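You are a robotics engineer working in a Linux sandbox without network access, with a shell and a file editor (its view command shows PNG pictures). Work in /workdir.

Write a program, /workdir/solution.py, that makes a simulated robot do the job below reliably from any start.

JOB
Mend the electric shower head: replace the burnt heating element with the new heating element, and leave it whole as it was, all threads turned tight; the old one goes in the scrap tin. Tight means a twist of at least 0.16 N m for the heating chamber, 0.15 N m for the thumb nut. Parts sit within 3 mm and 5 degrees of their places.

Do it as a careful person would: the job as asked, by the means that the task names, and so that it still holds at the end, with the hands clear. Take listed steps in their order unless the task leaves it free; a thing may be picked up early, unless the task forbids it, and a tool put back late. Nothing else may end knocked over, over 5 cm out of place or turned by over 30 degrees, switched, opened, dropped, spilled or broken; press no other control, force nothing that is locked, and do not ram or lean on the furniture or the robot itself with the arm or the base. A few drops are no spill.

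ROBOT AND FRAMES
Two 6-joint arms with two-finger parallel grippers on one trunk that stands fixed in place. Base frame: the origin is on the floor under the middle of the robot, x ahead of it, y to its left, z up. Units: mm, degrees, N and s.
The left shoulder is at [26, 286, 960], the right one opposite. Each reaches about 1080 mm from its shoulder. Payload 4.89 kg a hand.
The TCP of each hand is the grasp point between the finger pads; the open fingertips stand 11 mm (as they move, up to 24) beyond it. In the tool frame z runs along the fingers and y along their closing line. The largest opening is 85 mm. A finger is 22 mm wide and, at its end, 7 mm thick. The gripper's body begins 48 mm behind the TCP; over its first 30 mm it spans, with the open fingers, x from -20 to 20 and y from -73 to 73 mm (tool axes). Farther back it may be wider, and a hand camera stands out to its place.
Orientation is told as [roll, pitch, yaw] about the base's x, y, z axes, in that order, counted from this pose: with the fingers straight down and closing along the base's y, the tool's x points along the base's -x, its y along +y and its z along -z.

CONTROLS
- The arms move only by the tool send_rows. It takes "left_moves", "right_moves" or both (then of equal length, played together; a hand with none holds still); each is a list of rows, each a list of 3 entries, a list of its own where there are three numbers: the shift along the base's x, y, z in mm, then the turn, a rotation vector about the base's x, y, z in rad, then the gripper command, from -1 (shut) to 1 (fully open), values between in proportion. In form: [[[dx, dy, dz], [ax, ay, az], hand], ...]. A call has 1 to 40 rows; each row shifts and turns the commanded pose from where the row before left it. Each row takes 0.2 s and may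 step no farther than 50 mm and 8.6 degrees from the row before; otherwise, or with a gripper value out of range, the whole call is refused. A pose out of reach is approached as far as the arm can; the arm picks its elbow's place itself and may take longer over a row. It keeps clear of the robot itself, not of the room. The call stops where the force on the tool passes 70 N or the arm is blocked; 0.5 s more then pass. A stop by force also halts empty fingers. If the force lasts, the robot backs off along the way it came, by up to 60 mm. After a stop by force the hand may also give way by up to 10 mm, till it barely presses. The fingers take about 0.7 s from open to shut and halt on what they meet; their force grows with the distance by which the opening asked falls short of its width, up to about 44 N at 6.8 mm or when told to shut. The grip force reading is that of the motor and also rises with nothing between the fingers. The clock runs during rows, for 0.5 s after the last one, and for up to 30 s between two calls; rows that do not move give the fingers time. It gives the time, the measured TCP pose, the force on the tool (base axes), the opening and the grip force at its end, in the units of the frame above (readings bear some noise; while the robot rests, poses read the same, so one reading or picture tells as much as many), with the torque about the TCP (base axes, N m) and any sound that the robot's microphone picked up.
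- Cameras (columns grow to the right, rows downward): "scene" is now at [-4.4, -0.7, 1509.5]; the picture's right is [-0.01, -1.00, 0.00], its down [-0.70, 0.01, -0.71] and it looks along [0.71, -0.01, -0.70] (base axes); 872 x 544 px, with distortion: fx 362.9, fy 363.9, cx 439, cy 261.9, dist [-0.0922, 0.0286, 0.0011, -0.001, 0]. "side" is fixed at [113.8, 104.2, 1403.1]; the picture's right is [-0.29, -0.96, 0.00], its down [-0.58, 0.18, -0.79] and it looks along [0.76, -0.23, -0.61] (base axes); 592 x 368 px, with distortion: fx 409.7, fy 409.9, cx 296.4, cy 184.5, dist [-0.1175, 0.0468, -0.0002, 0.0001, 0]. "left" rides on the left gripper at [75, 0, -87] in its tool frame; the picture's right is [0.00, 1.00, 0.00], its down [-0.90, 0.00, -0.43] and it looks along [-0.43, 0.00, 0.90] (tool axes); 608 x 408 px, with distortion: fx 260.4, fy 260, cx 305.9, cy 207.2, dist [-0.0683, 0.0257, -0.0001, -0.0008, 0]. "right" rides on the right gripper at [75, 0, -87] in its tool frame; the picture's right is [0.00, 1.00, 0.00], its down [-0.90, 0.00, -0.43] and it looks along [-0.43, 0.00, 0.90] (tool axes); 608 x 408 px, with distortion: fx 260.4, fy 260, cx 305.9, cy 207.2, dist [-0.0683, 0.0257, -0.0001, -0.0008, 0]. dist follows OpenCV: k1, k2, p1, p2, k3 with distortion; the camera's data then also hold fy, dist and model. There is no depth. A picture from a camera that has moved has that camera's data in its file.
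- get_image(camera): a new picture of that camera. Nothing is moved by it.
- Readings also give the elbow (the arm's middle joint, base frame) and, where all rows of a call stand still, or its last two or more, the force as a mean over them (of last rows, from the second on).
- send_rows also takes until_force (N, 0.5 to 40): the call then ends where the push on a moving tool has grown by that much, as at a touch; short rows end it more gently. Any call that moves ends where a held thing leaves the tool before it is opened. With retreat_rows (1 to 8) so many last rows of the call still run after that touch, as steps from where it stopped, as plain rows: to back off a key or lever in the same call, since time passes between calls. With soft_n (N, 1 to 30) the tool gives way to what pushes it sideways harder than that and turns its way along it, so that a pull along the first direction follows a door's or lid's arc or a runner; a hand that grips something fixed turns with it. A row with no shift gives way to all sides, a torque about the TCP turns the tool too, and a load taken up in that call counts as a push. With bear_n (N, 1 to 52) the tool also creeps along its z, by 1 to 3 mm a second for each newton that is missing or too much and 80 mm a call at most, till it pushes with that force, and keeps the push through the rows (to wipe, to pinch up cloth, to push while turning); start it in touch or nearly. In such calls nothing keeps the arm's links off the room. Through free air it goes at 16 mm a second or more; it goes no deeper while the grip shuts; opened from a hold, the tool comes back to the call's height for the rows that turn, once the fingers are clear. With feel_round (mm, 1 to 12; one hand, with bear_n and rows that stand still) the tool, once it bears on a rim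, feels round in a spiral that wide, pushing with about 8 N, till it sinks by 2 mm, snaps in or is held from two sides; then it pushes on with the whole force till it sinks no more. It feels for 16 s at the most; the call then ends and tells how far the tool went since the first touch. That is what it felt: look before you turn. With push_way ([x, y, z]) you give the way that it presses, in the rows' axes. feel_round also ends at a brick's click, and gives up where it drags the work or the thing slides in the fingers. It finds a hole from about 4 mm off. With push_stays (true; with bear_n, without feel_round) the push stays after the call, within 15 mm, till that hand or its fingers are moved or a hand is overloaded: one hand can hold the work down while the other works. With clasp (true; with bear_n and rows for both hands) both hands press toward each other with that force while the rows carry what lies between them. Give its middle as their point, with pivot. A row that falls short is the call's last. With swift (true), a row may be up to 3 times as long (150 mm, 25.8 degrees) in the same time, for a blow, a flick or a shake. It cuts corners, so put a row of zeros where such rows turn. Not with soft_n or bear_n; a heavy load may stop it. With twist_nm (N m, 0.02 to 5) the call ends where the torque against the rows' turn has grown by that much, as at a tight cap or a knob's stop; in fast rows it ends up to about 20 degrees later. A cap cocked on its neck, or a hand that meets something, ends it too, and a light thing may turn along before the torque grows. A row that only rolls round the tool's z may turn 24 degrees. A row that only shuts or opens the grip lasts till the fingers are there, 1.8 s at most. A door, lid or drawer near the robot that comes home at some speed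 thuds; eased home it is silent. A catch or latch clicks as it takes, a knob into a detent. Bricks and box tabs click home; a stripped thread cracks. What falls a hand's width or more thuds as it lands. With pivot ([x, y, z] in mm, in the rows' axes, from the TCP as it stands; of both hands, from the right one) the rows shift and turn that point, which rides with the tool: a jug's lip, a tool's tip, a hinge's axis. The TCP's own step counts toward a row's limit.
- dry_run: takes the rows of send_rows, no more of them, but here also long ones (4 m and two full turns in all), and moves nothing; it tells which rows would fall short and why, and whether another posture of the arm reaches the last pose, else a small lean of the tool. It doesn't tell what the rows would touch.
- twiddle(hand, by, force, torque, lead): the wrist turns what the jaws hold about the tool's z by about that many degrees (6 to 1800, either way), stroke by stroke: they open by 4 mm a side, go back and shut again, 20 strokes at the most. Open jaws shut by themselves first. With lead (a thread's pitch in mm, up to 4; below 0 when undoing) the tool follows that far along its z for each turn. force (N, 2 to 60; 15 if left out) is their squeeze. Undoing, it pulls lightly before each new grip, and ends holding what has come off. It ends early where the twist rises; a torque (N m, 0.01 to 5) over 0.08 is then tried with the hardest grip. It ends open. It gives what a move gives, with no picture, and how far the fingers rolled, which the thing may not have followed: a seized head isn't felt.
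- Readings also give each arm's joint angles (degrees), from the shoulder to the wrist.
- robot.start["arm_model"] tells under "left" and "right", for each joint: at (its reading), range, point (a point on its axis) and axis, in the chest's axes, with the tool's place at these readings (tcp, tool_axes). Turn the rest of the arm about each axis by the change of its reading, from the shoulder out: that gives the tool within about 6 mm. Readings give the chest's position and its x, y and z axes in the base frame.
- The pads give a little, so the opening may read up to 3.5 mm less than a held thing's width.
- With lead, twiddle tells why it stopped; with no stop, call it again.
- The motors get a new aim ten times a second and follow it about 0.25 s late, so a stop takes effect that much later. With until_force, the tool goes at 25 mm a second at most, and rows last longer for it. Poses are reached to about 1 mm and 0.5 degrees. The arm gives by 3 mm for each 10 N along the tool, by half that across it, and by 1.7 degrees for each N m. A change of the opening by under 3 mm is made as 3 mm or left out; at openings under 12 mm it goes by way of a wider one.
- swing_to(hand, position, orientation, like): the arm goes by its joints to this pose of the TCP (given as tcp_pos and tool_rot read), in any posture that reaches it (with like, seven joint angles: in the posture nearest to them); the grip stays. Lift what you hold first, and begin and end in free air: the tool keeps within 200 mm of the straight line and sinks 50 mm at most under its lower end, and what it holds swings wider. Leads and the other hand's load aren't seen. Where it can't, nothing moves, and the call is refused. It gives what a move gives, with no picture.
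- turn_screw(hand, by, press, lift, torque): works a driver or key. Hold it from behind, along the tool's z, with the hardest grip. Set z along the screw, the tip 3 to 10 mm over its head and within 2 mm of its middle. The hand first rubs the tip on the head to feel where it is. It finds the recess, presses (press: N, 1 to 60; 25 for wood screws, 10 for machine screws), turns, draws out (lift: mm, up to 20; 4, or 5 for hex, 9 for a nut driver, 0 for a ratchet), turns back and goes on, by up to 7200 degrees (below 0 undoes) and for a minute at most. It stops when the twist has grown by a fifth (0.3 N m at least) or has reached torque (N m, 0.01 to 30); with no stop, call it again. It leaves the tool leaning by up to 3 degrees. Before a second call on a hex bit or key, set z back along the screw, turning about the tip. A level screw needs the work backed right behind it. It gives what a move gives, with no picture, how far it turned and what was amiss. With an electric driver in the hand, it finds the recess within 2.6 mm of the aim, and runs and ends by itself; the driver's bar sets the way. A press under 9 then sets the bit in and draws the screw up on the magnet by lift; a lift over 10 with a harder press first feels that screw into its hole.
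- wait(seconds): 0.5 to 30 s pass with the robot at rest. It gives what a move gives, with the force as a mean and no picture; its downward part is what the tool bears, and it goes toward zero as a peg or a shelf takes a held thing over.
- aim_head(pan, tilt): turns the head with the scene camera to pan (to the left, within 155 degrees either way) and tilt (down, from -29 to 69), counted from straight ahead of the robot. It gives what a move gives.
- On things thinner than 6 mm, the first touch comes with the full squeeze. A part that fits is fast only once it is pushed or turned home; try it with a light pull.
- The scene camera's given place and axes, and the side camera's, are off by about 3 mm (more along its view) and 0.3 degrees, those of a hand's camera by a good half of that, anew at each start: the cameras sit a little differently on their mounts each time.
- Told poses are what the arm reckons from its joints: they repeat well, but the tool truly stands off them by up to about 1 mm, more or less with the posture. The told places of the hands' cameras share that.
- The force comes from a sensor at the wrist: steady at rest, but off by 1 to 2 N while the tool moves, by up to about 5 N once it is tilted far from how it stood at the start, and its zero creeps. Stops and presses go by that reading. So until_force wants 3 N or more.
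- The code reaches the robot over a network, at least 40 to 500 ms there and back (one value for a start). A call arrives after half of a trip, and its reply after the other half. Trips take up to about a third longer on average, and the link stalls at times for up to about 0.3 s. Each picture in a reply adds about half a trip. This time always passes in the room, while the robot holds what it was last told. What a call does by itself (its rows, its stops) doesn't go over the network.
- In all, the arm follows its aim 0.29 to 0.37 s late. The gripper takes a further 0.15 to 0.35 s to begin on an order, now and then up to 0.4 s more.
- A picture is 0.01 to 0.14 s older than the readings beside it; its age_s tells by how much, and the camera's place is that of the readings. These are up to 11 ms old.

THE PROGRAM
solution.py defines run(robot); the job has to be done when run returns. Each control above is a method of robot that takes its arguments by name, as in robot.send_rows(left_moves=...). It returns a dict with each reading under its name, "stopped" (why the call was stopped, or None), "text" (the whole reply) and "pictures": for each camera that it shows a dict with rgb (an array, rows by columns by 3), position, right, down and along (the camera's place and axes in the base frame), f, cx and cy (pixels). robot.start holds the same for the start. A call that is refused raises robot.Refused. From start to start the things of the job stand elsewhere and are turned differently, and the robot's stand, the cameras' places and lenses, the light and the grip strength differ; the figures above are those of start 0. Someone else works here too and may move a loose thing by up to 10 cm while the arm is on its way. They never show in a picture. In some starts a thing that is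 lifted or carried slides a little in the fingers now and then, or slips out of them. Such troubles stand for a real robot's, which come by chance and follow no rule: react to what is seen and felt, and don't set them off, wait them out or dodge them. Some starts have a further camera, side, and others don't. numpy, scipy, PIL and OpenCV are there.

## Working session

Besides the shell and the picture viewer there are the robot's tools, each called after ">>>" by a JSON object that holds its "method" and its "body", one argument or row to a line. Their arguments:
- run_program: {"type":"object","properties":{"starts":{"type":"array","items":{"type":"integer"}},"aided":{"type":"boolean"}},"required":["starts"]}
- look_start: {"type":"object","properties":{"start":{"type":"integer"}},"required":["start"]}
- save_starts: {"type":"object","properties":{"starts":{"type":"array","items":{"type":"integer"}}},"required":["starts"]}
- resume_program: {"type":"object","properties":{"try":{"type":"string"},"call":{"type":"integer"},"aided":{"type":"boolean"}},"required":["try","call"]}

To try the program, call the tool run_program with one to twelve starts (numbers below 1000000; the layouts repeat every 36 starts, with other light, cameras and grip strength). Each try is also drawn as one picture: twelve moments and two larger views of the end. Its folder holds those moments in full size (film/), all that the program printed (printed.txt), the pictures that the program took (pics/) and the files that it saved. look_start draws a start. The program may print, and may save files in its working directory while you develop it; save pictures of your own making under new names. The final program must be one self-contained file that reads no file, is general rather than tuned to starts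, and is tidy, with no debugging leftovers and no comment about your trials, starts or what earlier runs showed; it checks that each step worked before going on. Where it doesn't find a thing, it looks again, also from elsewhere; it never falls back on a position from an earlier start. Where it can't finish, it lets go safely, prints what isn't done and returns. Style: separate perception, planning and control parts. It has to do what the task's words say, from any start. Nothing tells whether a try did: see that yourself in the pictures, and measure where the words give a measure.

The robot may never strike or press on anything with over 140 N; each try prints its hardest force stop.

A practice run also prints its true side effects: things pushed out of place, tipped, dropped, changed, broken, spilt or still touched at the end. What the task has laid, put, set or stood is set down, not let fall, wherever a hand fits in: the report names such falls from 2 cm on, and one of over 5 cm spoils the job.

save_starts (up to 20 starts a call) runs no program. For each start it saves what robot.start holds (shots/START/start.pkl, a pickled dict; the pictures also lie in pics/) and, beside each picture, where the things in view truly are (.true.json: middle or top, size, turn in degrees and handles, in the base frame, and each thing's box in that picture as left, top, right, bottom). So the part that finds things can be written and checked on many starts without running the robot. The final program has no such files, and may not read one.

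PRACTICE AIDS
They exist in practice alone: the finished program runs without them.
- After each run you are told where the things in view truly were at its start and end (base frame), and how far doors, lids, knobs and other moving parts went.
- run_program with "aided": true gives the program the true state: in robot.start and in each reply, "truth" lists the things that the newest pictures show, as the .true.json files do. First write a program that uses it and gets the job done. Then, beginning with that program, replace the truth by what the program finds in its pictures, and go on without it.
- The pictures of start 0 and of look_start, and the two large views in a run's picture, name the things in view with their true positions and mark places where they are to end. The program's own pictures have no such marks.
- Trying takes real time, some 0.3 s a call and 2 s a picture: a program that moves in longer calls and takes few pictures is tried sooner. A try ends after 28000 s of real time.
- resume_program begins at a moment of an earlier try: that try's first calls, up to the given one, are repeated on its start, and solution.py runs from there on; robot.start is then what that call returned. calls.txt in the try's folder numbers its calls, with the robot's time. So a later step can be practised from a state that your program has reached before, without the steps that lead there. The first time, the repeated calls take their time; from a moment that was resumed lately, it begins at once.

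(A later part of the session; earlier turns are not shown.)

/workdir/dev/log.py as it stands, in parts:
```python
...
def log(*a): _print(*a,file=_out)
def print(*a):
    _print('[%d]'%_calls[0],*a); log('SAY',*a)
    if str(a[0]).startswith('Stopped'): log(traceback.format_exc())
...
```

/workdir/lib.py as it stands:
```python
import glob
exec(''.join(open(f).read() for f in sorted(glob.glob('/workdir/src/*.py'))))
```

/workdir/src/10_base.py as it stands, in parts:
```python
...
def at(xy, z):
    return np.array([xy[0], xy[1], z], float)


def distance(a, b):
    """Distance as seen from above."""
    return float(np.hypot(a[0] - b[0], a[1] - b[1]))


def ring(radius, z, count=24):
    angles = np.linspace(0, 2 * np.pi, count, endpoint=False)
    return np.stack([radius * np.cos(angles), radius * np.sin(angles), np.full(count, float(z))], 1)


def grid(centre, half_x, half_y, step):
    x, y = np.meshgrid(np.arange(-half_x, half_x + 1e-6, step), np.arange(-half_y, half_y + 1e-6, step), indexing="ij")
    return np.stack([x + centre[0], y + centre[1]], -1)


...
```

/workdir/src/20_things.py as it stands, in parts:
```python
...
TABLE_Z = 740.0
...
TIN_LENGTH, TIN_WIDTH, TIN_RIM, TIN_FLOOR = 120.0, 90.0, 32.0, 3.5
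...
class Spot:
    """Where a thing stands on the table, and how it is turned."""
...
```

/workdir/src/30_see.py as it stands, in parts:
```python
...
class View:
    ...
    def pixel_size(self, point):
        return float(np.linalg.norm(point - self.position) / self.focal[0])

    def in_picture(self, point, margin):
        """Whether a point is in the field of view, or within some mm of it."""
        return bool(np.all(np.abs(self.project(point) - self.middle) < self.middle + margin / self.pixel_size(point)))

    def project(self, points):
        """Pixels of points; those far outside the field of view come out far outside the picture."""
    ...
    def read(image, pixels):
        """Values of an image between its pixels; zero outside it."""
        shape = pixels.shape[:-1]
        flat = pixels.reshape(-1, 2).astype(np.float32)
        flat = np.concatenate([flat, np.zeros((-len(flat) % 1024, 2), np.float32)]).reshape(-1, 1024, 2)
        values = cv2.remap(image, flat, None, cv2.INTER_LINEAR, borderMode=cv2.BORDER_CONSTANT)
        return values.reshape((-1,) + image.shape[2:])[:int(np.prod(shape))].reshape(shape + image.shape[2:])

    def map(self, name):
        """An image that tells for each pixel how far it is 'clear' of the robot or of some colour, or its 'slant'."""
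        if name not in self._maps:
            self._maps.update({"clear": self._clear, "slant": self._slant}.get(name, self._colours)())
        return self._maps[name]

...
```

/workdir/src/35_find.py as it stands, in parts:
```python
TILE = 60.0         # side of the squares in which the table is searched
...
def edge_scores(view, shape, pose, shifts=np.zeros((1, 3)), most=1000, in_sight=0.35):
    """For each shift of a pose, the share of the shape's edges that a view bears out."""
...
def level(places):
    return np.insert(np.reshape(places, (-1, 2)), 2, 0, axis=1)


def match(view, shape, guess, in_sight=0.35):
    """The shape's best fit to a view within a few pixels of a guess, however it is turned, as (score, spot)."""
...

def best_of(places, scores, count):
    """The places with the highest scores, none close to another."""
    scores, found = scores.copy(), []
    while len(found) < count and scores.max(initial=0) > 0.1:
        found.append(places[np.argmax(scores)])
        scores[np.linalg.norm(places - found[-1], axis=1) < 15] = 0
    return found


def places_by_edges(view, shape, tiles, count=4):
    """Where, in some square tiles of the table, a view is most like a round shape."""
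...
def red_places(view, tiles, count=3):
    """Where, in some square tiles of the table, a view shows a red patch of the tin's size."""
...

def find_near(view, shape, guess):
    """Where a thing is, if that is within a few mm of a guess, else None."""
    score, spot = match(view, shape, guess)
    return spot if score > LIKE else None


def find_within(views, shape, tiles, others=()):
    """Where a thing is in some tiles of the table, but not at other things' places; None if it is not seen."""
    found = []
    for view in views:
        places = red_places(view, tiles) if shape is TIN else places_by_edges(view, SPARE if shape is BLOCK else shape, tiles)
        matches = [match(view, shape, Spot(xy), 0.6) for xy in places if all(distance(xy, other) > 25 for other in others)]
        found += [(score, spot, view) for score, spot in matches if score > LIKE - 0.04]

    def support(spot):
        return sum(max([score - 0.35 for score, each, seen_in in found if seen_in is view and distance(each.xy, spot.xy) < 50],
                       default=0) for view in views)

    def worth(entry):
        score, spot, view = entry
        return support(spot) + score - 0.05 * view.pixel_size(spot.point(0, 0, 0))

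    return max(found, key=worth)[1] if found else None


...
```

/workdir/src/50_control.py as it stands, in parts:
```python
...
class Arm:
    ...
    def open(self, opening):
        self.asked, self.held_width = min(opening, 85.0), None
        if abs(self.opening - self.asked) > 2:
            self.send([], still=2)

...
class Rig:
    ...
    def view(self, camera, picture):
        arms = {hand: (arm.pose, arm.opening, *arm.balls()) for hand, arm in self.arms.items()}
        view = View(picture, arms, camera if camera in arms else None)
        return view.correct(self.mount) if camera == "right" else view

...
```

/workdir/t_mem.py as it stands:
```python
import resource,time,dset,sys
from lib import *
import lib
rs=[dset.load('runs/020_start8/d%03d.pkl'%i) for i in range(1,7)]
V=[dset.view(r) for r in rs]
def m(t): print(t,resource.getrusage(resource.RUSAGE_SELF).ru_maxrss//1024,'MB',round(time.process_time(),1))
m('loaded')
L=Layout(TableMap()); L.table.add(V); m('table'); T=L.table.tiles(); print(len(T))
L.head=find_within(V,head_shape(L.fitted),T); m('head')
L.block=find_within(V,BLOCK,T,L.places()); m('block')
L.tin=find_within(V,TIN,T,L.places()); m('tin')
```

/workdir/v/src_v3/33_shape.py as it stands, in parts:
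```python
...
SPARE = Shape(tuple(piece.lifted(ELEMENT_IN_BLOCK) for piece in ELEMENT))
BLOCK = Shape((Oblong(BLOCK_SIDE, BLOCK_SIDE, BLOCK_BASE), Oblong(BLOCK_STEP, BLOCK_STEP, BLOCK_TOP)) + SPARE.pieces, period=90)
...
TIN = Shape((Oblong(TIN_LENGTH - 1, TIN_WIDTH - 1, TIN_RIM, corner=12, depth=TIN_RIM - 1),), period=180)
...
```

```bash
cd /workdir; python3 - <<'E'
import re
p='src/35_find.py'; s=open(p).read()
a=s.index('def best_of('); b=s.index('def find_near(')
s=s[:a]+'''def red_patch_scores(view, places):
    """For each place, how far a view shows a red patch of the tin's size there."""
    def share(*rings):
        points = np.concatenate([ring(radius, TABLE_Z + z, 12) for radius, z in rings])
        return view.read(view.map("red"), view.project(level(places)[:, None] + points)).mean(1)

    return share((20, TIN_RIM), (40, TIN_RIM), (54, TIN_RIM)) - share((85, 10))


def likely_places(view, shape, tiles, count=4):
    """The places in some square tiles of the table, none close to another, where a view is most like a shape."""
    places, scores, found = [np.zeros((0, 2))], [np.zeros(0)], []
    for middle in tiles:
        if view.in_picture(at(middle, TABLE_Z), TILE):
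            step = 4.0 if shape is TIN else 1.6 * view.pixel_size(at(middle, TABLE_Z + 30))
            shifts = level(grid((0, 0), TILE / 2, TILE / 2, step))
            places.append(middle + shifts[:, :2])
            scores.append(red_patch_scores(view, places[-1]) if shape is TIN else
                          edge_scores(view, SPARE if shape is BLOCK else shape, Spot(middle).pose, shifts, 90, 0.6))
    places, scores = np.concatenate(places), np.concatenate(scores)
    while len(found) < count and scores.max(initial=0) > 0.1:
        found.append(places[np.argmax(scores)])
        scores[np.linalg.norm(places - found[-1], axis=1) < 15] = 0
    return found


'''+s[b:]
s=s.replace('''        places = red_places(view, tiles) if shape is TIN else places_by_edges(view, SPARE if shape is BLOCK else shape, tiles)
        matches = [match(view, shape, Spot(xy), 0.6) for xy in places if all(distance(xy, other) > 25 for other in others)]
''','''        matches = [match(view, shape, Spot(xy), 0.6) for xy in likely_places(view, shape, tiles)
                   if all(distance(xy, other) > 25 for other in others)]
''')
open(p,'w').write(s)
E
python3 t_mem.py; cat t_over.py; grep -h SAY runs/020_start*/log.txt | head -20
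```

```text
loaded 136 MB 0.7
table 180 MB 0.9
252
head 222 MB 7.9
block 222 MB 12.3
tin 222 MB 15.6
from lib import *
from dset import *
from mont import mont
BY={p.name:p for p in PARTS}
def draw(r,v,shape,pose,half,size=440,z=30):
    im,M=crop(r,v,pose.point((0,0,z)),half,size)
    cl=cv2.warpAffine(v.map('clear'),M,(size,size)); im[cl<.5]=im[cl<.5]*.6+(0,0,70)
    st=pose.point(shape.strokes(v,pose)); e=v.project(st); off,pl=v.edges_near(e.mean(1),normals_of(e),1.5)
    for u,w in zip(e.mean(1),pl): cv2.circle(im,tuple(np.round((M@[*u,1])*8).astype(int)),12,(0,255,0) if w>.5 else (255,0,255),-1,cv2.LINE_AA,3)
    return im
def spot_fit(v,shape,spot):
    sh=np.column_stack([grid((0,0),5,5,1).reshape(-1,2),np.zeros(121)]); sc=edge_scores([v],shape,spot.pose,sh)
    x=fit_edges([v],shape,lambda x,view:Spot(x[:2],x[2]).pose,[*(spot.xy+sh[sc.argmax(),:2]),spot.yaw],np.array([3,3,3.]))
    return Spot(x[:2],x[2]),sc.max()
if __name__=='__main__':
  ims=[];lab=[]
  for s in (9,):
    R=[load(f) for f in sorted(glob.glob('runs/016_start%d/d*.pkl'%s))]
    for i in (6,7,8,9,16,20,24,28,32,36,42):
        r=R[i-1]; v=view(r); shape=head_shape([BY[n] for n in r['fitted']])
        sp,sc=spot_fit(v,shape,Spot(*r['head'])); ims.append(draw(r,v,shape,sp.pose,115,z=60)); lab.append('%d %.2f %s %.1f'%(i,sc,(sp.xy-r['head'][0]).round(1),sp.yaw-r['head'][1]))
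    for i,p,half in ((60,NUT,36),(56,SEAL,36),(48,SIEVE,70),(52,FACE,100),(43,CHAMBER,70)):
        r=R[i-1]; v=view(r); shape=Shape(PIECES[p]); xy=np.array(r['truth'][p.name]['centre'][:2])
        sp,sc=spot_fit(v,shape,Spot(xy)); ims.append(draw(r,v,shape,sp.pose,half,z=p.height/2)); lab.append('%d %.2f %s'%(i,sc,(sp.xy-xy).round(1)))
  mont(ims,'v/m1.png',4,1,None,lab)
SAY Setback: the shower head's pipe was not where it had been.
```

```bash
cd /workdir; for r in runs/020_start*; do echo "== $r $(tail -1 $r/calls.txt)"; echo "  seated: $(grep '= find_seated' $r/log.txt | awk '{print $3}' | tr '\n' ' ')  tin: $(grep '= lies_in' $r/log.txt | awk '{print $3}' | tr '\n' ' ') Nones: $(grep -c 'None' $r/log.txt) wind: $(grep -c wind_in $r/log.txt) pecks: $(grep 'lower_into_place R' $r/log.txt | grep -c 'unti=4') release: $(grep -c 'release_head L' $r/log.txt)"; echo "  tw: $(grep 'tighten R' $r/log.txt | awk '{for(i=1;i<=NF;i++) if($i ~ /^T-?[0-9]/) t=$i; split($3,a,":"); last[a[1]]=t; n[a[1]]++} END{for(k in last) printf "%s %s n%d; ",k,last[k],n[k]}')  heard: $(grep -o 'HEARD.*' $r/log.txt | cut -c7-40 | sort | uniq -c | tr '\n' ';' | tr -s ' ')"; done
```

```text
== runs/020_start108 449 921.6 s send_rows
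  seated: 0.4 0.5 0.4 0.5 -0.5 0.3   tin: False True  Nones: 2 wind: 3 pecks: 19 release: 13
  tw: nut T0.27 n18; chamber T0.29 n3;   heard:  1 pop; 1 snap;
== runs/020_start11 385 929.8 s send_rows
  seated: 0.6 0.6 0.3 0.1 -0.6 0.3   tin: True  Nones: 1 wind: 3 pecks: 7 release: 7
  tw: nut T0.26 n10; chamber T0.28 n4;   heard:  1 pop; 1 snap;
== runs/020_start13 384 885.6 s send_rows
  seated: -0.1 -0.2 1.1 0.1 0.8 0.3   tin: True  Nones: 1 wind: 0 pecks: 6 release: 6
  tw: nut T0.28 n15; chamber T0.29 n4;   heard:  1 pop; 1 snap;
== runs/020_start145 367 752.7 s send_rows
  seated: -0.1 -0.6 0.4 0.2 0.2 None   tin: True  Nones: 2 wind: 0 pecks: 8 release: 4
  tw: nut T0.26 n9; chamber T0.26 n5;   heard:  1 pop; 1 snap;
== runs/020_start17 369 785.7 s send_rows
  seated: 0.2 -0.7 0.9 -0.4 -0.1 1.0   tin: True  Nones: 1 wind: 0 pecks: 6 release: 7
  tw: nut T0.28 n8; chamber T0.30 n4;   heard:  1 pop; 1 snap;
== runs/020_start18 388 769.3 s send_rows
  seated: -0.2 0.1 0.6 -0.3 0.7 -2.7   tin: True  Nones: 0 wind: 4 pecks: 7 release: 7
  tw: nut T0.30 n14; chamber T0.29 n5;   heard:  1 pop; 1 snap;
== runs/020_start19 373 898.0 s send_rows
  seated: -0.5 -0.9 0.4 0.2 -1.3 0.0   tin: True  Nones: 1 wind: 0 pecks: 6 release: 7
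  tw: nut T0.27 n9; chamber T0.32 n5;   heard:  1 pop; 1 snap;
== runs/020_start20 382 787.5 s send_rows
  seated: -0.6 -0.4 0.7 0.2 0.1 0.2   tin: True  Nones: 1 wind: 3 pecks: 6 release: 6
  tw: nut T0.26 n11; chamber T0.30 n5;   heard:  1 pop; 1 snap;
== runs/020_start27 373 781.2 s send_rows
  seated: 0.2 0.5 0.7 0.0 1.5 0.5   tin: True  Nones: 0 wind: 0 pecks: 7 release: 7
  tw: nut T0.27 n10; chamber T0.26 n3;   heard:  1 pop; 1 snap;
== runs/020_start34 396 867.6 s send_rows
  seated: 0.2 -0.2 0.3 0.1 0.8 -1.1   tin: False True  Nones: 0 wind: 0 pecks: 10 release: 9
  tw: nut T0.25 n19; chamber T0.28 n4;   heard:  1 pop; 1 snap;
== runs/020_start6 388 850.2 s send_rows
  seated: -0.1 -0.3 1.3 0.6 -0.1 1.1   tin: True  Nones: 1 wind: 0 pecks: 6 release: 6
  tw: nut T0.26 n16; chamber T0.26 n4;   heard:  1 pop; 1 snap;
== runs/020_start8 5 10.4 s get_image
  seated:   tin:  Nones: 0 wind: 0 pecks: 0 release: 0
  tw:   heard: 
```

```bash
cd /workdir; grep -n -B3 'None' runs/020_start*/log.txt | grep -E 'None|PIC' | cut -c1-170; echo; grep -n -B12 -A16 'SAY' runs/020_start108/log.txt | cut -c1-230
```

```text
runs/020_start108/log.txt-14-  7 PIC d007 right survey/seek_head/seek
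runs/020_start108/log.txt:15:    = find_head None (0.8s)
runs/020_start108/log.txt-251-209 PIC d038 right new:plug_in/over_head/hold_head/seek_head/seek | NOW shower body [861.0,-88.0,765.0] tilt 0 yaw -20.0 | HELD foot [0.5,-1
runs/020_start108/log.txt:253:    = find_head None (0.6s)
runs/020_start11/log.txt-14-  7 PIC d007 right survey/seek_head/seek
runs/020_start11/log.txt:15:    = find_head None (0.8s)
runs/020_start13/log.txt-14-  7 PIC d007 right survey/seek_head/seek
runs/020_start13/log.txt:15:    = find_head None (0.9s)
runs/020_start145/log.txt-14-  7 PIC d007 right survey/seek_head/seek
runs/020_start145/log.txt:15:    = find_head None (0.8s)
runs/020_start145/log.txt-419-361 PIC d052 right nut:put_on/leave_fitted | NOW thumb nut [669.0,-87.0,853.0] tilt 0 yaw -157.0
runs/020_start145/log.txt:420:    = find_seated None (0.0s)
runs/020_start17/log.txt-14-  7 PIC d007 right survey/seek_head/seek
runs/020_start17/log.txt:15:    = find_head None (0.8s)
runs/020_start19/log.txt-14-  7 PIC d007 right survey/seek_head/seek
runs/020_start19/log.txt:15:    = find_head None (0.7s)
runs/020_start20/log.txt-14-  7 PIC d007 right survey/seek_head/seek
runs/020_start20/log.txt:15:    = find_head None (0.8s)
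runs/020_start6/log.txt-14-  7 PIC d007 right survey/seek_head/seek
runs/020_start6/log.txt:15:    = find_head None (0.7s)

246-204 446 new:plug_in/over_head/hold_head L n2 g0 > p[728.5,-37.5,776.4] y-20 F[-0.4,2.9,-1.3] T-0.25 w0.0
247-205 447 new:plug_in/over_head/hold_head/release_head L n2 g40 > p[728.5,-37.5,776.4] y-20 F[-0.1,2.7,-1.4] T-0.25 w40.0
248-206 450 new:plug_in/over_head/hold_head/release_head L n10 d[-62.6,22.4,120.7] g40 > p[665.3,-16.0,897.6] y-20 F[0.1,3.1,-1.7] T-0.31 w40.0
249-207 454 new:plug_in/over_head/hold_head/release_head L n14 d[-215.9,435.1,182.9] w[9,47,18] g40 > p[450.0,418.9,1080.2] y0 F[0.0,0.3,-0.1] T-0.02 w40.0
250-208 456 new:plug_in/over_head/hold_head/seek_head/seek R n9 d[-27.3,-12.7,89.7] w[0,0,-45] g0 > p[789.8,-82.8,960.2] y25 F[-0.8,0.5,-0.2] T0.00 w24.8
251-209 PIC d038 right new:plug_in/over_head/hold_head/seek_head/seek | NOW shower body [861.0,-88.0,765.0] tilt 0 yaw -20.0 | HELD foot [0.5,-1.1,63.7] tilt 1 spin -66
252-    = find_held foot[-0.4,-0.4,64.6] (0.0s)
253-    = find_head None (0.6s)
254-210 461 new:plug_in/over_head/hold_head/seek_head/seek R n15 d[44.4,-12.1,0.0] w[0,0,100] g0 > p[834.3,-95.3,960.7] y124 F[-0.4,0.1,-0.5] T0.01 w24.8
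255-211 PIC d039 right new:plug_in/over_head/hold_head/seek_head/seek | HELD foot [0.4,0.6,63.2] tilt 0 spin -65
256-    = find_held foot[-0.5,-0.2,64.3] (0.0s)
257-    = find_head Spot(876.8,-93.2,159.9) true shower body [861.0,-88.0] -20.0 (0.7s)
258:SAY Setback: the shower head's pipe was not where it had been.
259-212 465 new:plug_in/over_head R n12 d[42.6,1.5,-89.7] w[0,0,-55] g0 > p[876.9,-94.1,870.6] y70 F[-0.2,0.5,-0.4] T0.01 w24.8
260-213 471 new:plug_in/over_head/hold_head L n15 d[276.1,-457.9,-183.1] w[-9,-48,-18] g40 > p[724.8,-37.8,896.9] y-20 F[-0.1,2.7,-1.3] T-0.26 w40.0
261-214 PIC d040 right new:plug_in/over_head/hold_head | HELD foot [1.3,-0.6,64.0] tilt 0 spin -66
262-    = find_held foot[-0.5,-0.2,64.5] (0.0s)
263-    = find_near Spot(876.7,-93.0,159.8) true new heating element [877.0,-96.0] 4.0 (0.1s)
264-215 478 new:plug_in/over_head/hold_head L n28 d[62.7,-22.6,-120.2] g40 unti=12.0 > p[787.1,-60.4,777.0] y-20 F[0.0,2.8,-1.4] T-0.26 w40.0
265-216 480 new:plug_in/over_head/hold_head L n2 g0 > p[787.0,-60.5,777.0] y-20 F[-0.3,2.9,-1.1] T-0.26 w20.8
266-217 481 new:plug_in/over_head R n3 d[-0.2,0.4,0.2] w[0,0,-24] g0 > p[876.8,-93.9,870.3] y46 F[-0.6,0.2,0.0] T0.01 w24.8
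267-218 PIC d041 right new:plug_in/over_head | HELD foot [0.6,-0.8,63.8] tilt 0 spin -66
268-    = find_held foot[-0.4,-0.4,64.0] (0.0s)
269-    = find_near Spot(877.0,-93.1,159.4) true new heating element [877.0,-95.0] -20.0 (0.1s)
270-219 483 new:plug_in/lower_into_place R n3 g0 > p[876.8,-93.9,870.3] y46 F[-0.9,0.8,0.0] T0.02 w24.8
271-220 485 new:plug_in/lower_into_place R n7 d[0.2,0.0,-34.5] g0 unti=6.0 > p[876.6,-93.7,836.9] y45 F[-0.3,0.4,-0.1] T0.02 w24.8
272-221 486 new:plug_in/lower_into_place R n1 d[0.0,0.0,-5.0] g0 > p[876.6,-94.1,831.8] y45 F[0.0,0.4,-0.4] T0.02 w24.8
273-222 487 new:plug_in/lower_into_place R n10 d[0.0,0.0,-23.0] g0 unti=4.0 > p[876.6,-93.0,825.0] y45 F[-0.1,1.3,-0.5] T0.01 w24.8 TOUCH
274-223 490 new:plug_in/lower_into_place/wind_in R n6 w[0,0,-7] g0 bear=5.0 > p[876.8,-93.3,820.1] y39 F[-0.3,0.7,5.0] T0.25 w24.8
```

```bash
cd /workdir; grep -E 'lower_into_place|wind_in' runs/020_start108/log.txt | cut -c1-170 | head -70
```

```text
219 483 new:plug_in/lower_into_place R n3 g0 > p[876.8,-93.9,870.3] y46 F[-0.9,0.8,0.0] T0.02 w24.8
220 485 new:plug_in/lower_into_place R n7 d[0.2,0.0,-34.5] g0 unti=6.0 > p[876.6,-93.7,836.9] y45 F[-0.3,0.4,-0.1] T0.02 w24.8
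221 486 new:plug_in/lower_into_place R n1 d[0.0,0.0,-5.0] g0 > p[876.6,-94.1,831.8] y45 F[0.0,0.4,-0.4] T0.02 w24.8
222 487 new:plug_in/lower_into_place R n10 d[0.0,0.0,-23.0] g0 unti=4.0 > p[876.6,-93.0,825.0] y45 F[-0.1,1.3,-0.5] T0.01 w24.8 TOUCH
223 490 new:plug_in/lower_into_place/wind_in R n6 w[0,0,-7] g0 bear=5.0 > p[876.8,-93.3,820.1] y39 F[-0.3,0.7,5.0] T0.25 w24.8
224 491 new:plug_in/lower_into_place/wind_in R n3 g0 > p[876.8,-93.3,820.0] y39 F[-0.1,0.5,5.0] T0.25 w24.8
225 493 new:plug_in/lower_into_place/wind_in R n4 w[0,0,2] g0 > p[876.2,-93.6,817.8] y40 F[0.0,2.7,2.6] T0.02 w24.8
250 537 chamber:put_on/lower_into_place R n3 g0 > p[877.2,-93.2,887.8] y179 F[-0.4,0.4,-0.8] T0.01 w47.6
251 540 chamber:put_on/lower_into_place R n10 d[-0.3,0.2,-46.7] g0 unti=6.0 > p[877.4,-93.1,840.5] y179 F[-0.3,0.7,-0.7] T0.03 w47.6
252 541 chamber:put_on/lower_into_place R n1 d[0.0,0.0,-5.0] g0 > p[877.6,-93.1,835.6] y179 F[0.0,1.0,-0.3] T0.02 w47.6
253 543 chamber:put_on/lower_into_place R n9 d[0.0,0.0,-22.0] g0 unti=4.0 > p[877.5,-92.9,824.0] y179 F[0.1,0.9,0.5] T0.01 w47.6 TOUCH
254 552 chamber:put_on/lower_into_place/catch_thread R n37 w[0,0,-332] g0 bear=4.0 twis=0.11 > p[877.4,-93.1,821.5] y-153 F[-1.0,0.2,3.7] T0.05 w47.6
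255 554 chamber:put_on/lower_into_place/catch_thread R n4 d[0.0,0.0,1.5] g0 > p[877.3,-93.0,821.5] y-153 F[0.0,1.0,0.2] T-0.01 w47.6
256 556 chamber:put_on/lower_into_place/catch_thread R n4 d[0.0,0.0,1.5] g0 > p[877.3,-92.9,821.5] y-152 F[-0.3,1.0,-2.7] T0.00 w47.6
257 557 chamber:put_on/lower_into_place/catch_thread R n4 d[0.0,0.0,1.5] g0 > p[877.2,-92.8,822.2] y-152 F[-0.4,1.9,-4.9] T0.00 w47.6
258 559 chamber:put_on/lower_into_place/catch_thread R n4 d[0.0,0.0,-1.7] g0 > p[877.4,-92.8,821.5] y-152 F[-0.3,1.4,-2.6] T0.02 w47.6
294 640 disc:put_on/lower_into_place R n3 g0 > p[876.0,-90.6,901.7] y129 F[-0.6,0.8,-0.4] T0.02 w20.8
295 641 disc:put_on/lower_into_place R n2 d[0.2,-0.4,-6.4] g0 unti=6.0 > p[876.1,-91.2,895.8] y129 F[0.0,1.0,-0.2] T0.02 w20.8
296 642 disc:put_on/lower_into_place R n1 d[0.0,0.0,-5.0] g0 > p[876.1,-91.1,890.6] y129 F[-0.3,0.4,-0.4] T0.02 w20.8
297 644 disc:put_on/lower_into_place R n24 d[0.0,0.0,-60.0] g0 unti=4.0 > p[876.3,-91.3,884.9] y129 F[-0.2,0.0,-0.7] T0.00 w20.8 TOUCH
298 645 disc:put_on/lower_into_place R n1 d[0.0,0.0,4.0] g0 > p[876.2,-91.4,888.9] y129 F[-0.3,0.8,-0.9] T0.01 w20.8
299 646 disc:put_on/lower_into_place R n1 d[-0.9,0.0,1.3] g0 > p[875.3,-91.2,890.3] y129 F[-0.1,0.5,-1.3] T0.01 w20.8
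300 647 disc:put_on/lower_into_place R n24 d[0.0,0.0,-60.0] g0 unti=4.0 > p[875.6,-91.7,885.2] y129 F[-0.2,0.6,-0.1] T0.02 w20.8 TOUCH
301 648 disc:put_on/lower_into_place R n1 d[0.0,0.0,4.0] g0 > p[875.5,-91.7,888.6] y129 F[-0.4,0.3,-0.6] T0.01 w20.8
302 649 disc:put_on/lower_into_place R n1 d[0.9,-0.9,1.0] g0 > p[875.5,-91.9,889.5] y129 F[0.0,0.4,-1.1] T0.00 w20.8
303 650 disc:put_on/lower_into_place R n1 d[0.8,-1.2,0.7] w[0,0,-1] g0 > p[877.1,-93.4,890.5] y129 F[-0.2,0.4,-1.0] T0.01 w20.8
304 656 disc:put_on/lower_into_place R n24 d[0.0,0.0,-60.0] g0 unti=4.0 > p[876.8,-93.2,840.5] y129 F[-0.1,0.5,0.3] T0.02 w20.8 TOUCH
316 674 face:put_on/lower_into_place R n3 g0 > p[877.6,-93.4,934.8] y129 F[-0.7,0.6,-0.5] T0.01 w27.9
317 676 face:put_on/lower_into_place R n8 d[-0.2,0.1,-38.2] g0 unti=6.0 > p[877.6,-93.1,896.6] y129 F[-0.3,0.8,-1.2] T0.02 w27.9
318 677 face:put_on/lower_into_place R n1 d[0.0,0.0,-5.0] g0 > p[877.6,-93.2,891.3] y129 F[-0.1,0.8,-0.7] T0.02 w27.9
319 682 face:put_on/lower_into_place R n20 d[0.0,0.0,-48.0] g0 unti=4.0 > p[877.9,-93.0,853.4] y129 F[0.3,0.5,0.3] T0.02 w27.9 TOUCH
330 698 ring:put_on/lower_into_place R n3 g18 > p[876.5,-93.2,898.0] y54 F[-0.6,0.4,-0.5] T0.02 w20.4
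331 699 ring:put_on/lower_into_place R n1 d[-0.1,0.1,-2.4] g18 unti=6.0 > p[876.6,-93.0,896.0] y54 F[-0.6,0.4,-0.6] T0.02 w20.4
332 700 ring:put_on/lower_into_place R n1 d[0.0,0.0,-5.0] g18 > p[876.5,-93.0,890.6] y54 F[-0.3,0.2,-0.2] T0.01 w20.4
333 701 ring:put_on/lower_into_place R n13 d[0.0,0.0,-32.0] g18 unti=4.0 > p[876.8,-93.0,882.0] y54 F[-0.2,0.4,0.3] T0.03 w20.4 TOUCH
334 702 ring:put_on/lower_into_place R n1 d[0.0,0.0,4.0] g18 > p[876.7,-92.8,886.1] y54 F[-0.3,0.6,-0.2] T0.02 w20.4
335 703 ring:put_on/lower_into_place R n1 d[-0.9,0.0,4.9] g18 > p[875.6,-93.0,891.4] y54 F[0.0,0.3,-0.5] T0.02 w20.4
336 705 ring:put_on/lower_into_place R n13 d[0.0,0.0,-32.0] g18 unti=4.0 > p[875.6,-92.8,881.8] y54 F[0.1,0.3,0.5] T0.02 w20.4 TOUCH
337 706 ring:put_on/lower_into_place R n1 d[0.0,0.0,4.0] g18 > p[875.8,-92.9,885.9] y54 F[-0.4,0.2,-0.5] T0.01 w20.4
338 707 ring:put_on/lower_into_place R n1 d[0.9,-0.9,5.1] g18 > p[876.6,-94.0,890.8] y54 F[0.4,0.3,0.5] T-0.01 w20.4
339 709 ring:put_on/lower_into_place R n13 d[0.0,0.0,-32.0] g18 unti=4.0 > p[876.6,-94.1,881.7] y54 F[-0.5,0.6,0.7] T0.01 w20.4 TOUCH
340 710 ring:put_on/lower_into_place R n1 d[0.0,0.0,4.0] g18 > p[876.5,-94.0,885.8] y54 F[-0.1,1.2,-0.7] T0.01 w20.4
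341 711 ring:put_on/lower_into_place R n1 d[0.0,1.8,5.2] g18 > p[876.8,-92.0,890.8] y54 F[-0.9,0.8,-0.6] T0.01 w20.4
342 713 ring:put_on/lower_into_place R n13 d[0.0,0.0,-32.0] g18 unti=4.0 > p[877.0,-91.8,880.1] y54 F[-0.3,0.4,-0.3] T0.01 w21.6 TOUCH
343 714 ring:put_on/lower_into_place R n1 d[0.0,0.0,4.0] g18 > p[877.0,-91.7,884.3] y54 F[-0.2,1.0,-0.3] T0.01 w22.0
344 715 ring:put_on/lower_into_place R n1 d[0.9,-0.9,6.8] g18 > p[877.9,-93.4,891.2] y54 F[0.0,0.4,-0.7] T0.00 w22.0
345 718 ring:put_on/lower_into_place R n13 d[0.0,0.0,-32.0] g18 unti=4.0 > p[878.0,-92.9,880.5] y54 F[-0.1,1.5,-0.2] T0.02 w22.0 TOUCH
346 718 ring:put_on/lower_into_place R n1 d[0.0,0.0,4.0] g18 > p[878.1,-93.1,885.0] y54 F[-0.6,0.4,-1.1] T0.01 w22.0
347 720 ring:put_on/lower_into_place R n1 d[-1.8,-0.9,6.4] g18 > p[875.8,-93.9,890.9] y54 F[0.0,0.1,-0.6] T0.01 w22.0
348 722 ring:put_on/lower_into_place R n13 d[0.0,0.0,-32.0] g18 unti=4.0 > p[875.9,-93.9,881.2] y54 F[0.1,0.4,0.7] T0.02 w22.0 TOUCH
349 722 ring:put_on/lower_into_place R n1 d[0.0,0.0,4.0] g18 > p[875.9,-94.1,885.4] y54 F[-0.1,0.7,-0.6] T0.01 w22.0
350 724 ring:put_on/lower_into_place R n1 d[0.0,1.8,5.7] g18 > p[875.9,-92.4,890.9] y54 F[-0.7,0.3,-0.8] T0.01 w22.0
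351 725 ring:put_on/lower_into_place R n13 d[0.0,0.0,-32.0] g18 unti=4.0 > p[876.5,-92.0,880.2] y54 F[0.6,1.3,-0.4] T0.02 w22.0 TOUCH
352 726 ring:put_on/lower_into_place R n1 d[0.0,0.0,4.0] g18 > p[876.3,-92.2,884.4] y54 F[-0.1,0.3,-0.7] T0.01 w22.0
353 727 ring:put_on/lower_into_place R n1 d[1.8,-1.8,6.7] g18 > p[877.2,-93.9,891.6] y54 F[-0.1,0.6,-0.5] T0.00 w22.0
354 729 ring:put_on/lower_into_place R n13 d[0.0,0.0,-32.0] g18 unti=4.0 > p[877.9,-93.6,881.2] y54 F[-0.1,1.0,0.1] T0.02 w22.0 TOUCH
355 730 ring:put_on/lower_into_place R n1 d[0.0,0.0,4.0] g18 > p[877.7,-94.0,885.0] y54 F[-0.4,0.3,-0.5] T0.01 w22.0
356 731 ring:put_on/lower_into_place R n1 d[0.0,1.8,5.7] g18 > p[877.9,-92.3,890.6] y54 F[-0.5,0.4,-0.7] T0.00 w22.0
357 733 ring:put_on/lower_into_place R n13 d[0.0,0.0,-32.0] g18 unti=4.0 > p[877.9,-92.2,879.5] y54 F[-0.7,0.8,-0.9] T0.01 w22.0 TOUCH
358 734 ring:put_on/lower_into_place R n1 d[0.0,0.0,4.0] g18 > p[877.9,-92.0,883.8] y54 F[-0.1,0.4,-1.0] T0.01 w22.0
359 735 ring:put_on/lower_into_place R n1 d[-2.7,-0.9,7.4] g18 > p[875.1,-93.0,891.7] y54 F[0.0,0.5,-0.1] T0.00 w22.0
360 737 ring:put_on/lower_into_place R n13 d[0.0,0.0,-32.0] g18 unti=4.0 > p[875.0,-92.8,881.2] y54 F[-0.3,0.7,0.6] T0.01 w22.0 TOUCH
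361 738 ring:put_on/lower_into_place R n1 d[0.0,0.0,4.0] g18 > p[875.2,-93.0,885.4] y54 F[-0.7,0.6,-0.4] T0.01 w22.0
362 739 ring:put_on/lower_into_place R n1 d[1.8,-1.8,5.7] g18 > p[876.8,-95.2,890.8] y54 F[-0.4,0.6,-0.9] T0.00 w22.0
363 741 ring:put_on/lower_into_place R n13 d[0.0,0.0,-32.0] g18 unti=4.0 > p[876.5,-95.0,881.4] y54 F[-0.2,0.4,0.7] T0.01 w22.0 TOUCH
364 742 ring:put_on/lower_into_place R n1 d[0.0,0.0,4.0] g18 > p[876.4,-95.1,885.4] y54 F[-0.4,0.8,-0.1] T0.01 w22.0
365 743 ring:put_on/lower_into_place R n1 d[0.0,3.6,5.5] g18 > p[876.8,-91.6,890.8] y54 F[-0.5,0.7,-0.6] T-0.01 w22.0
366 746 ring:put_on/lower_into_place R n13 d[0.0,0.0,-32.0] g18 unti=4.0 > p[877.4,-90.7,863.5] y54 F[-0.1,0.9,0.6] T0.01 w22.0 TOUCH
378 765 nut:put_on/lower_into_place R n3 g0 > p[876.1,-93.8,897.4] y179 F[-0.4,0.3,-0.5] T0.00 w25.6
379 766 nut:put_on/lower_into_place R n1 d[-0.1,0.1,-3.9] g0 unti=6.0 > p[876.6,-93.9,893.9] y179 F[-0.3,0.5,-0.5] T0.02 w25.6
```

```bash
cd /workdir; awk '$1>=320 && $1<=331 || /^    =/ && p {print; p=($1>=320||/^    =/); next} {p=0}' runs/020_start108/log.txt | cut -c1-260 | head -30; echo ...; awk '$1>=366 && $1<=378' runs/020_start108/log.txt | cut -c1-260; echo; grep -h -A2 -E 'PIC .* (ring|disc|nut):put_on/over_head' runs/020_start*/log.txt | grep -E 'HELD|find_held' | sed -E 's/.*PIC (d[0-9]+) right ([a-z]+):.*(HELD.*)/\1 \2 \3/' | paste - - | cut -c1-140
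```

```text
320 683 face:put_on/leave_fitted/let_go R n2 g45 > p[877.9,-93.0,853.4] y129 F[0.2,0.1,0.1] T0.01 w45.2
321 685 face:put_on/leave_fitted/let_go/rise R n3 d[0.0,0.0,44.6] g45 > p[877.6,-93.0,897.4] y129 F[-0.5,0.8,-0.9] T0.01 w45.2
322 PIC d052 right face:put_on/leave_fitted | NOW spray face [877.0,-94.0,814.0] tilt 0 yaw -19.0
    = find_seated 0.5 (0.0s)
323 688 ring:pick_up/over_part/hover R n12 d[-36.3,-85.8,-98.0] w[0,0,-45] g47 > p[840.5,-178.9,799.9] y84 F[0.3,1.0,0.0] T0.01 w48.0
324 PIC d053 right ring:pick_up/over_part/hover
    = find_near Spot(841.2,-178.1,189.8) true seal ring [841.0,-179.0] 9.0 (0.0s)
325 690 ring:pick_up/close_on R n7 d[0.5,0.9,-33.6] g47 unti=8.0 > p[841.6,-178.4,766.3] y84 F[-0.6,0.3,-0.2] T0.02 w48.0
326 692 ring:pick_up/close_on R n2 g18 > p[841.6,-178.4,766.3] y84 F[-0.6,0.1,-0.8] T0.03 w20.4
327 694 ring:pick_up/rise R n3 d[0.0,0.0,16.0] g18 > p[841.6,-178.1,782.2] y84 F[0.4,0.0,-0.6] T0.01 w20.4
328 696 ring:put_on/over_head R n9 d[35.3,84.9,115.9] w[0,0,-30] g18 > p[876.5,-93.0,897.6] y54 F[-0.1,0.2,-0.6] T0.01 w20.4
329 PIC d054 right ring:put_on/over_head | HELD foot [2.7,-1.2,25.6] tilt 0 spin -73
    = find_held foot[-0.2,-0.1,29.9] (0.0s)
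330 698 ring:put_on/lower_into_place R n3 g18 > p[876.5,-93.2,898.0] y54 F[-0.6,0.4,-0.5] T0.02 w20.4
331 699 ring:put_on/lower_into_place R n1 d[-0.1,0.1,-2.4] g18 unti=6.0 > p[876.6,-93.0,896.0] y54 F[-0.6,0.4,-0.6] T0.02 w20.4
...
366 746 ring:put_on/lower_into_place R n13 d[0.0,0.0,-32.0] g18 unti=4.0 > p[877.4,-90.7,863.5] y54 F[-0.1,0.9,0.6] T0.01 w22.0 TOUCH
367 748 ring:put_on/leave_fitted/let_go R n2 g39 > p[877.2,-91.7,863.5] y54 F[0.3,0.6,-0.4] T0.01 w39.6
368 749 ring:put_on/leave_fitted/let_go/rise R n2 d[0.0,0.0,34.5] g39 > p[876.7,-91.6,897.6] y54 F[-0.1,0.4,-0.3] T-0.01 w39.6
369 PIC d055 right ring:put_on/leave_fitted | NOW seal ring [876.0,-94.0,842.0] tilt 0 yaw -18.0
370 751 nut:pick_up R n2 g49 > p[876.7,-91.7,897.6] y54 F[-0.1,1.0,-0.2] T0.00 w49.7
371 753 nut:pick_up/over_part/hover R n9 d[-107.8,-75.7,-92.0] w[0,0,15] g49 > p[769.0,-167.3,806.4] y69 F[0.6,0.2,0.2] T0.02 w49.7
372 PIC d056 right nut:pick_up/over_part/hover
373 756 nut:pick_up/close_on R n8 d[0.6,0.9,-39.8] g49 unti=8.0 > p[769.8,-166.3,766.2] y69 F[0.2,0.6,-0.6] T0.02 w49.7
374 758 nut:pick_up/close_on R n2 g0 > p[769.7,-166.3,766.0] y69 F[0.2,0.6,-0.1] T0.02 w25.6
375 759 nut:pick_up/rise R n3 d[0.0,0.0,16.0] g0 > p[769.8,-166.4,781.9] y69 F[-0.1,0.8,-0.9] T0.00 w25.6
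376 764 nut:put_on/over_head R n19 d[107.4,73.1,115.8] w[0,0,110] g0 > p[876.2,-93.9,897.6] y179 F[-0.2,0.6,-0.5] T0.00 w25.6
377 PIC d057 right nut:put_on/over_head | HELD foot [-0.2,1.1,25.6] tilt 0 spin 95
378 765 nut:put_on/lower_into_place R n3 g0 > p[876.1,-93.8,897.4] y179 F[-0.4,0.3,-0.5] T0.00 w25.6

d047 disc HELD foot [1.6,-0.7,29.9] tilt 0 spin -143	    = find_held foot[1.1,0.1,29.7] (0.0s)
d048 disc HELD foot [1.1,0.8,30.6] tilt 0 spin -143	    = find_held foot[1.0,0.1,29.2] (0.0s)
d054 ring HELD foot [2.7,-1.2,25.6] tilt 0 spin -73	    = find_held foot[-0.2,-0.1,29.9] (0.0s)
d057 nut HELD foot [-0.2,1.1,25.6] tilt 0 spin 95	    = find_held foot[0.2,0.1,25.1] (0.0s)
d043 disc HELD foot [-0.7,-0.2,30.0] tilt 0 spin -153	    = find_held foot[-0.2,0.6,30.1] (0.0s)
d049 ring HELD foot [-0.5,0.7,26.0] tilt 1 spin -108	    = find_held foot[-0.4,0.1,26.4] (0.0s)
d052 nut HELD foot [-0.6,0.1,25.4] tilt 0 spin 86	    = find_held foot[0.2,0.2,23.6] (0.0s)
d043 disc HELD foot [-0.8,-0.6,29.4] tilt 0 spin -155	    = find_held foot[0.2,0.1,29.1] (0.0s)
d049 ring HELD foot [-0.2,-0.0,27.2] tilt 0 spin -37	    = find_held foot[0.0,-0.0,26.0] (0.0s)
d052 nut HELD foot [-0.8,0.1,24.8] tilt 1 spin 137	    = find_held foot[-0.2,0.2,24.0] (0.0s)
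d042 disc HELD foot [0.7,0.1,29.5] tilt 0 spin -126	    = find_held foot[0.2,0.1,30.0] (0.0s)
d048 ring HELD foot [-0.9,-0.2,25.7] tilt 1 spin -73	    = find_held foot[-0.7,-0.0,24.3] (0.0s)
d051 nut HELD foot [0.6,0.3,26.2] tilt 1 spin 53	    = find_held foot[-0.1,0.1,26.1] (0.0s)
d043 disc HELD foot [-0.6,0.2,30.4] tilt 0 spin -114	    = find_held foot[-0.6,-0.1,30.0] (0.0s)
d049 ring HELD foot [-0.6,-0.7,27.0] tilt 1 spin -23	    = find_held foot[-0.3,-0.2,25.6] (0.0s)
d052 nut HELD foot [0.3,0.8,25.8] tilt 0 spin 169	    = find_held foot[-0.4,0.2,25.7] (0.0s)
d042 disc HELD foot [0.8,0.6,29.9] tilt 0 spin 120	    = find_held foot[0.5,0.1,29.2] (0.0s)
d048 ring HELD foot [-0.3,0.0,25.5] tilt 0 spin 120	    = find_held foot[-0.5,-0.0,25.1] (0.0s)
d051 nut HELD foot [-0.2,0.7,26.5] tilt 0 spin -139	    = find_held foot[-0.3,0.0,25.4] (0.0s)
d043 disc HELD foot [0.3,-0.3,31.1] tilt 0 spin -104	    = find_held foot[0.3,-0.2,30.4] (0.0s)
d049 ring HELD foot [0.4,-0.1,26.7] tilt 0 spin 136	    = find_held foot[0.6,0.1,26.5] (0.0s)
d052 nut HELD foot [-1.3,0.8,26.4] tilt 0 spin -21	    = find_held foot[-0.5,-0.0,25.4] (0.0s)
d043 disc HELD foot [0.1,0.5,30.9] tilt 0 spin -102	    = find_held foot[0.2,0.3,29.9] (0.0s)
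d049 ring HELD foot [-0.5,0.4,24.8] tilt 3 spin -134	    = find_held foot[-0.1,0.0,24.1] (0.0s)
d052 nut HELD foot [-1.6,-0.2,25.5] tilt 0 spin 143	    = find_held foot[-0.9,0.1,24.2] (0.0s)
d042 disc HELD foot [0.2,-0.6,29.4] tilt 0 spin 175	    = find_held foot[0.3,-0.3,29.0] (0.0s)
d048 ring HELD foot [-0.4,-0.0,25.9] tilt 0 spin 144	    = find_held foot[-0.5,0.0,25.5] (0.0s)
d051 nut HELD foot [0.1,-0.0,26.0] tilt 1 spin 50	    = find_held foot[0.2,0.1,25.5] (0.0s)
d043 disc HELD foot [0.6,-0.7,31.0] tilt 0 spin 150	    = find_held foot[0.2,-0.7,30.4] (0.0s)
d049 ring HELD foot [-1.5,0.2,25.8] tilt 1 spin -108	    = find_held foot[-0.8,0.1,24.8] (0.0s)
d052 nut HELD foot [0.6,0.2,25.8] tilt 0 spin 61	    = find_held foot[0.2,-0.1,25.1] (0.0s)
d043 disc HELD foot [0.5,0.2,30.4] tilt 0 spin -114	    = find_held foot[0.3,0.3,30.0] (0.0s)
d049 ring HELD foot [0.3,0.2,26.2] tilt 0 spin -134	    = find_held foot[-0.2,0.1,26.9] (0.0s)
d052 nut HELD foot [0.7,-0.9,25.9] tilt 0 spin -1	    = find_held foot[0.2,-0.0,25.9] (0.0s)
```

```bash
cd /workdir; cat slides.py | head -40; python3 - <<'E'
import glob,re
hang={}
for f in sorted(glob.glob('runs/0*/log.txt')):
    L=open(f).read().split('\n'); prev={}
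    out=[]
    for i,l in enumerate(L):
        m=re.search(r'PIC (d\d+) right (\w+):(\S+).*HELD foot \[(.*?)\] tilt (\S+) spin (\S+)',l)
        if m:
            x,y,z=map(float,m[4].split(',')); 
            fh=re.search(r'foot\[(.*?)\]',L[i+1]) if 'find_held' in L[i+1] else None
            if abs(x)>1.9 or (fh and abs(float(fh[1].split(',')[2])-z)>2.2) or (m[5]!='None' and float(m[5])>2.5 and 'scrap' not in m[3]): out.append('%s %s %s [%s] tilt %s seen %s'%(m[1],m[2],m[3][-18:],m[4],m[5],fh and fh[1]))
    if out: print(f); print('   '+'\n   '.join(out[:8]))
E
```

```text
import sys,glob,re
for f in sorted(glob.glob('runs/%s*/log.txt'%sys.argv[1])):
    last=None; out=[]
    for l in open(f):
        m=re.search(r'PIC (d\d+) \w+ (\S*).*HELD (.*?) local \[(.*?)\] tilt (\S+) yaw (-?\d+)',l)
        if m:
            v=[float(x) for x in m[4].split(',')]+[float(m[5]),float(m[6])]; key=(m[3],m[2].split('/')[0])
            if last and last[0]==key and int(m[1][1:])-last[2]<3:
                d=[a-b for a,b in zip(v,last[1])]; d[4]=(d[4]+180)%360-180
                if max(map(abs,d[:3]))>1.6 or abs(d[4])>2 or (abs(d[3])>1 and 'scrap' not in m[2]): out.append('%s %s d%s'%(m[1],m[3].split()[-1 if 'element' not in m[3] else 0],[round(x,1) for x in d]))
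            last=(key,v,int(m[1][1:]))
        if 'HEARD' in l and 'snap' not in l: out.append(l[:70]+l[l.index('HEARD'):][:50].strip())
    print(f.split('/')[1],' ; '.join(out))
    print('     pecks',' '.join('%s%s'%(re.search(r'PECK (.*?) \[',l)[1].split()[-1 if 'element' not in l else 0],l.split(']')[-1].rstrip()) for l in open(f) if l.startswith('PECK')))
runs/020_start108/log.txt
   d054 ring put_on/over_head [2.7,-1.2,25.6] tilt 0 seen -0.2,-0.1,29.9
runs/020_start18/log.txt
   d025 disc lay_aside [2.2,-0.0,30.1] tilt 1 seen 1.5,0.1,29.8
runs/020_start19/log.txt
   d032 burnt scrap/hover [-0.4,-0.5,63.1] tilt 40 seen -0.4,-0.2,60.9
runs/020_start20/log.txt
   d049 ring put_on/over_head [-0.5,0.4,24.8] tilt 3 seen -0.1,0.0,24.1
```

```bash
cd /workdir; ls runs | cut -d_ -f1 | uniq -c | tr '\n' ' '; echo; for r in 01; do python3 slides.py $r | grep -v pecks | awk 'NF>1' | cut -c1-420; done
```

```text
      1 003       1 004       1 005       1 006       1 007       1 008       1 009       1 010       1 011       1 012       1 013       4 014       1 015      12 016      12 020 
016_start10 d014 nut d[-0.2, 0.4, 1.3, 0.0, -10.0] ; d030 chamber d[-0.1, -0.3, -0.8, 0.0, 4.0] ; 166  330.4 bring(burnt)/take_off(burnt) R n6 d[0.0, 0.0, 12.0] w[0, 0,HEARD pop ; d045 chamber d[0.7, -0.2, 3.3, 0.0, 2.0]
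016_start11 166  368.1 bring(burnt)/take_off(burnt) R n6 d[0.0, 0.0, 12.0] w[0, 0,HEARD pop ; d034 burnt d[1.0, 0.9, 0.0, 40.0, -6.0]
016_start12 168  325.5 bring(burnt)/take_off(burnt) R n6 d[0.0, 0.0, 12.0] w[0, 0,HEARD pop ; d034 burnt d[0.7, 0.2, 0.6, 40.0, 6.0] ; d046 chamber d[-0.4, -1.8, 0.2, 0.0, 0.0]
016_start13 d024 face d[-0.3, 0.4, 89.3, 0.0, 0.0]
016_start14 169  351.6 bring(burnt)/take_off(burnt) R n6 d[0.0, 0.0, 12.0] w[0, 0,HEARD pop
016_start15 167  323.2 bring(burnt)/take_off(burnt) R n6 d[0.0, 0.0, 12.0] w[0, 0,HEARD pop ; d034 burnt d[-0.1, -1.6, -1.3, 40.0, -6.0] ; d046 chamber d[-0.9, 2.0, 0.4, 0.0, 0.0] ; d063 nut d[-1.7, 0.6, -0.2, 0.0, 0.0]
016_start16 167  319.0 bring(burnt)/take_off(burnt) R n6 d[0.0, 0.0, 12.0] w[0, 0,HEARD pop ; d034 burnt d[0.4, 0.5, 0.0, 40.0, 7.0] ; d046 chamber d[-0.3, -2.4, -0.1, 0.0, 0.0]
016_start7 168  314.3 bring(burnt)/take_off(burnt) R n6 d[0.0, 0.0, 12.0] w[0, 0,HEARD pop ; d034 burnt d[0.3, 0.7, 0.1, 40.0, 7.0]
016_start8 d018 ring d[0.6, -0.7, -2.8, 0.0, -1.0] ; d022 face d[-0.4, 0.5, 0.2, 0.0, 3.0] ; 167  309.2 bring(burnt)/take_off(burnt) R n6 d[0.0, 0.0, 12.0] w[0, 0,HEARD pop ; d034 burnt d[0.3, 0.2, -0.2, 40.0, 4.0] ; d039 new d[-0.8, -0.8, 0.0, 0.0, 12.0]
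016_start9 169  337.5 bring(burnt)/take_off(burnt) R n6 d[0.0, 0.0, 12.0] w[0, 0,HEARD pop ; d034 burnt d[0.8, 0.0, -0.5, 35.0, 5.0]
```

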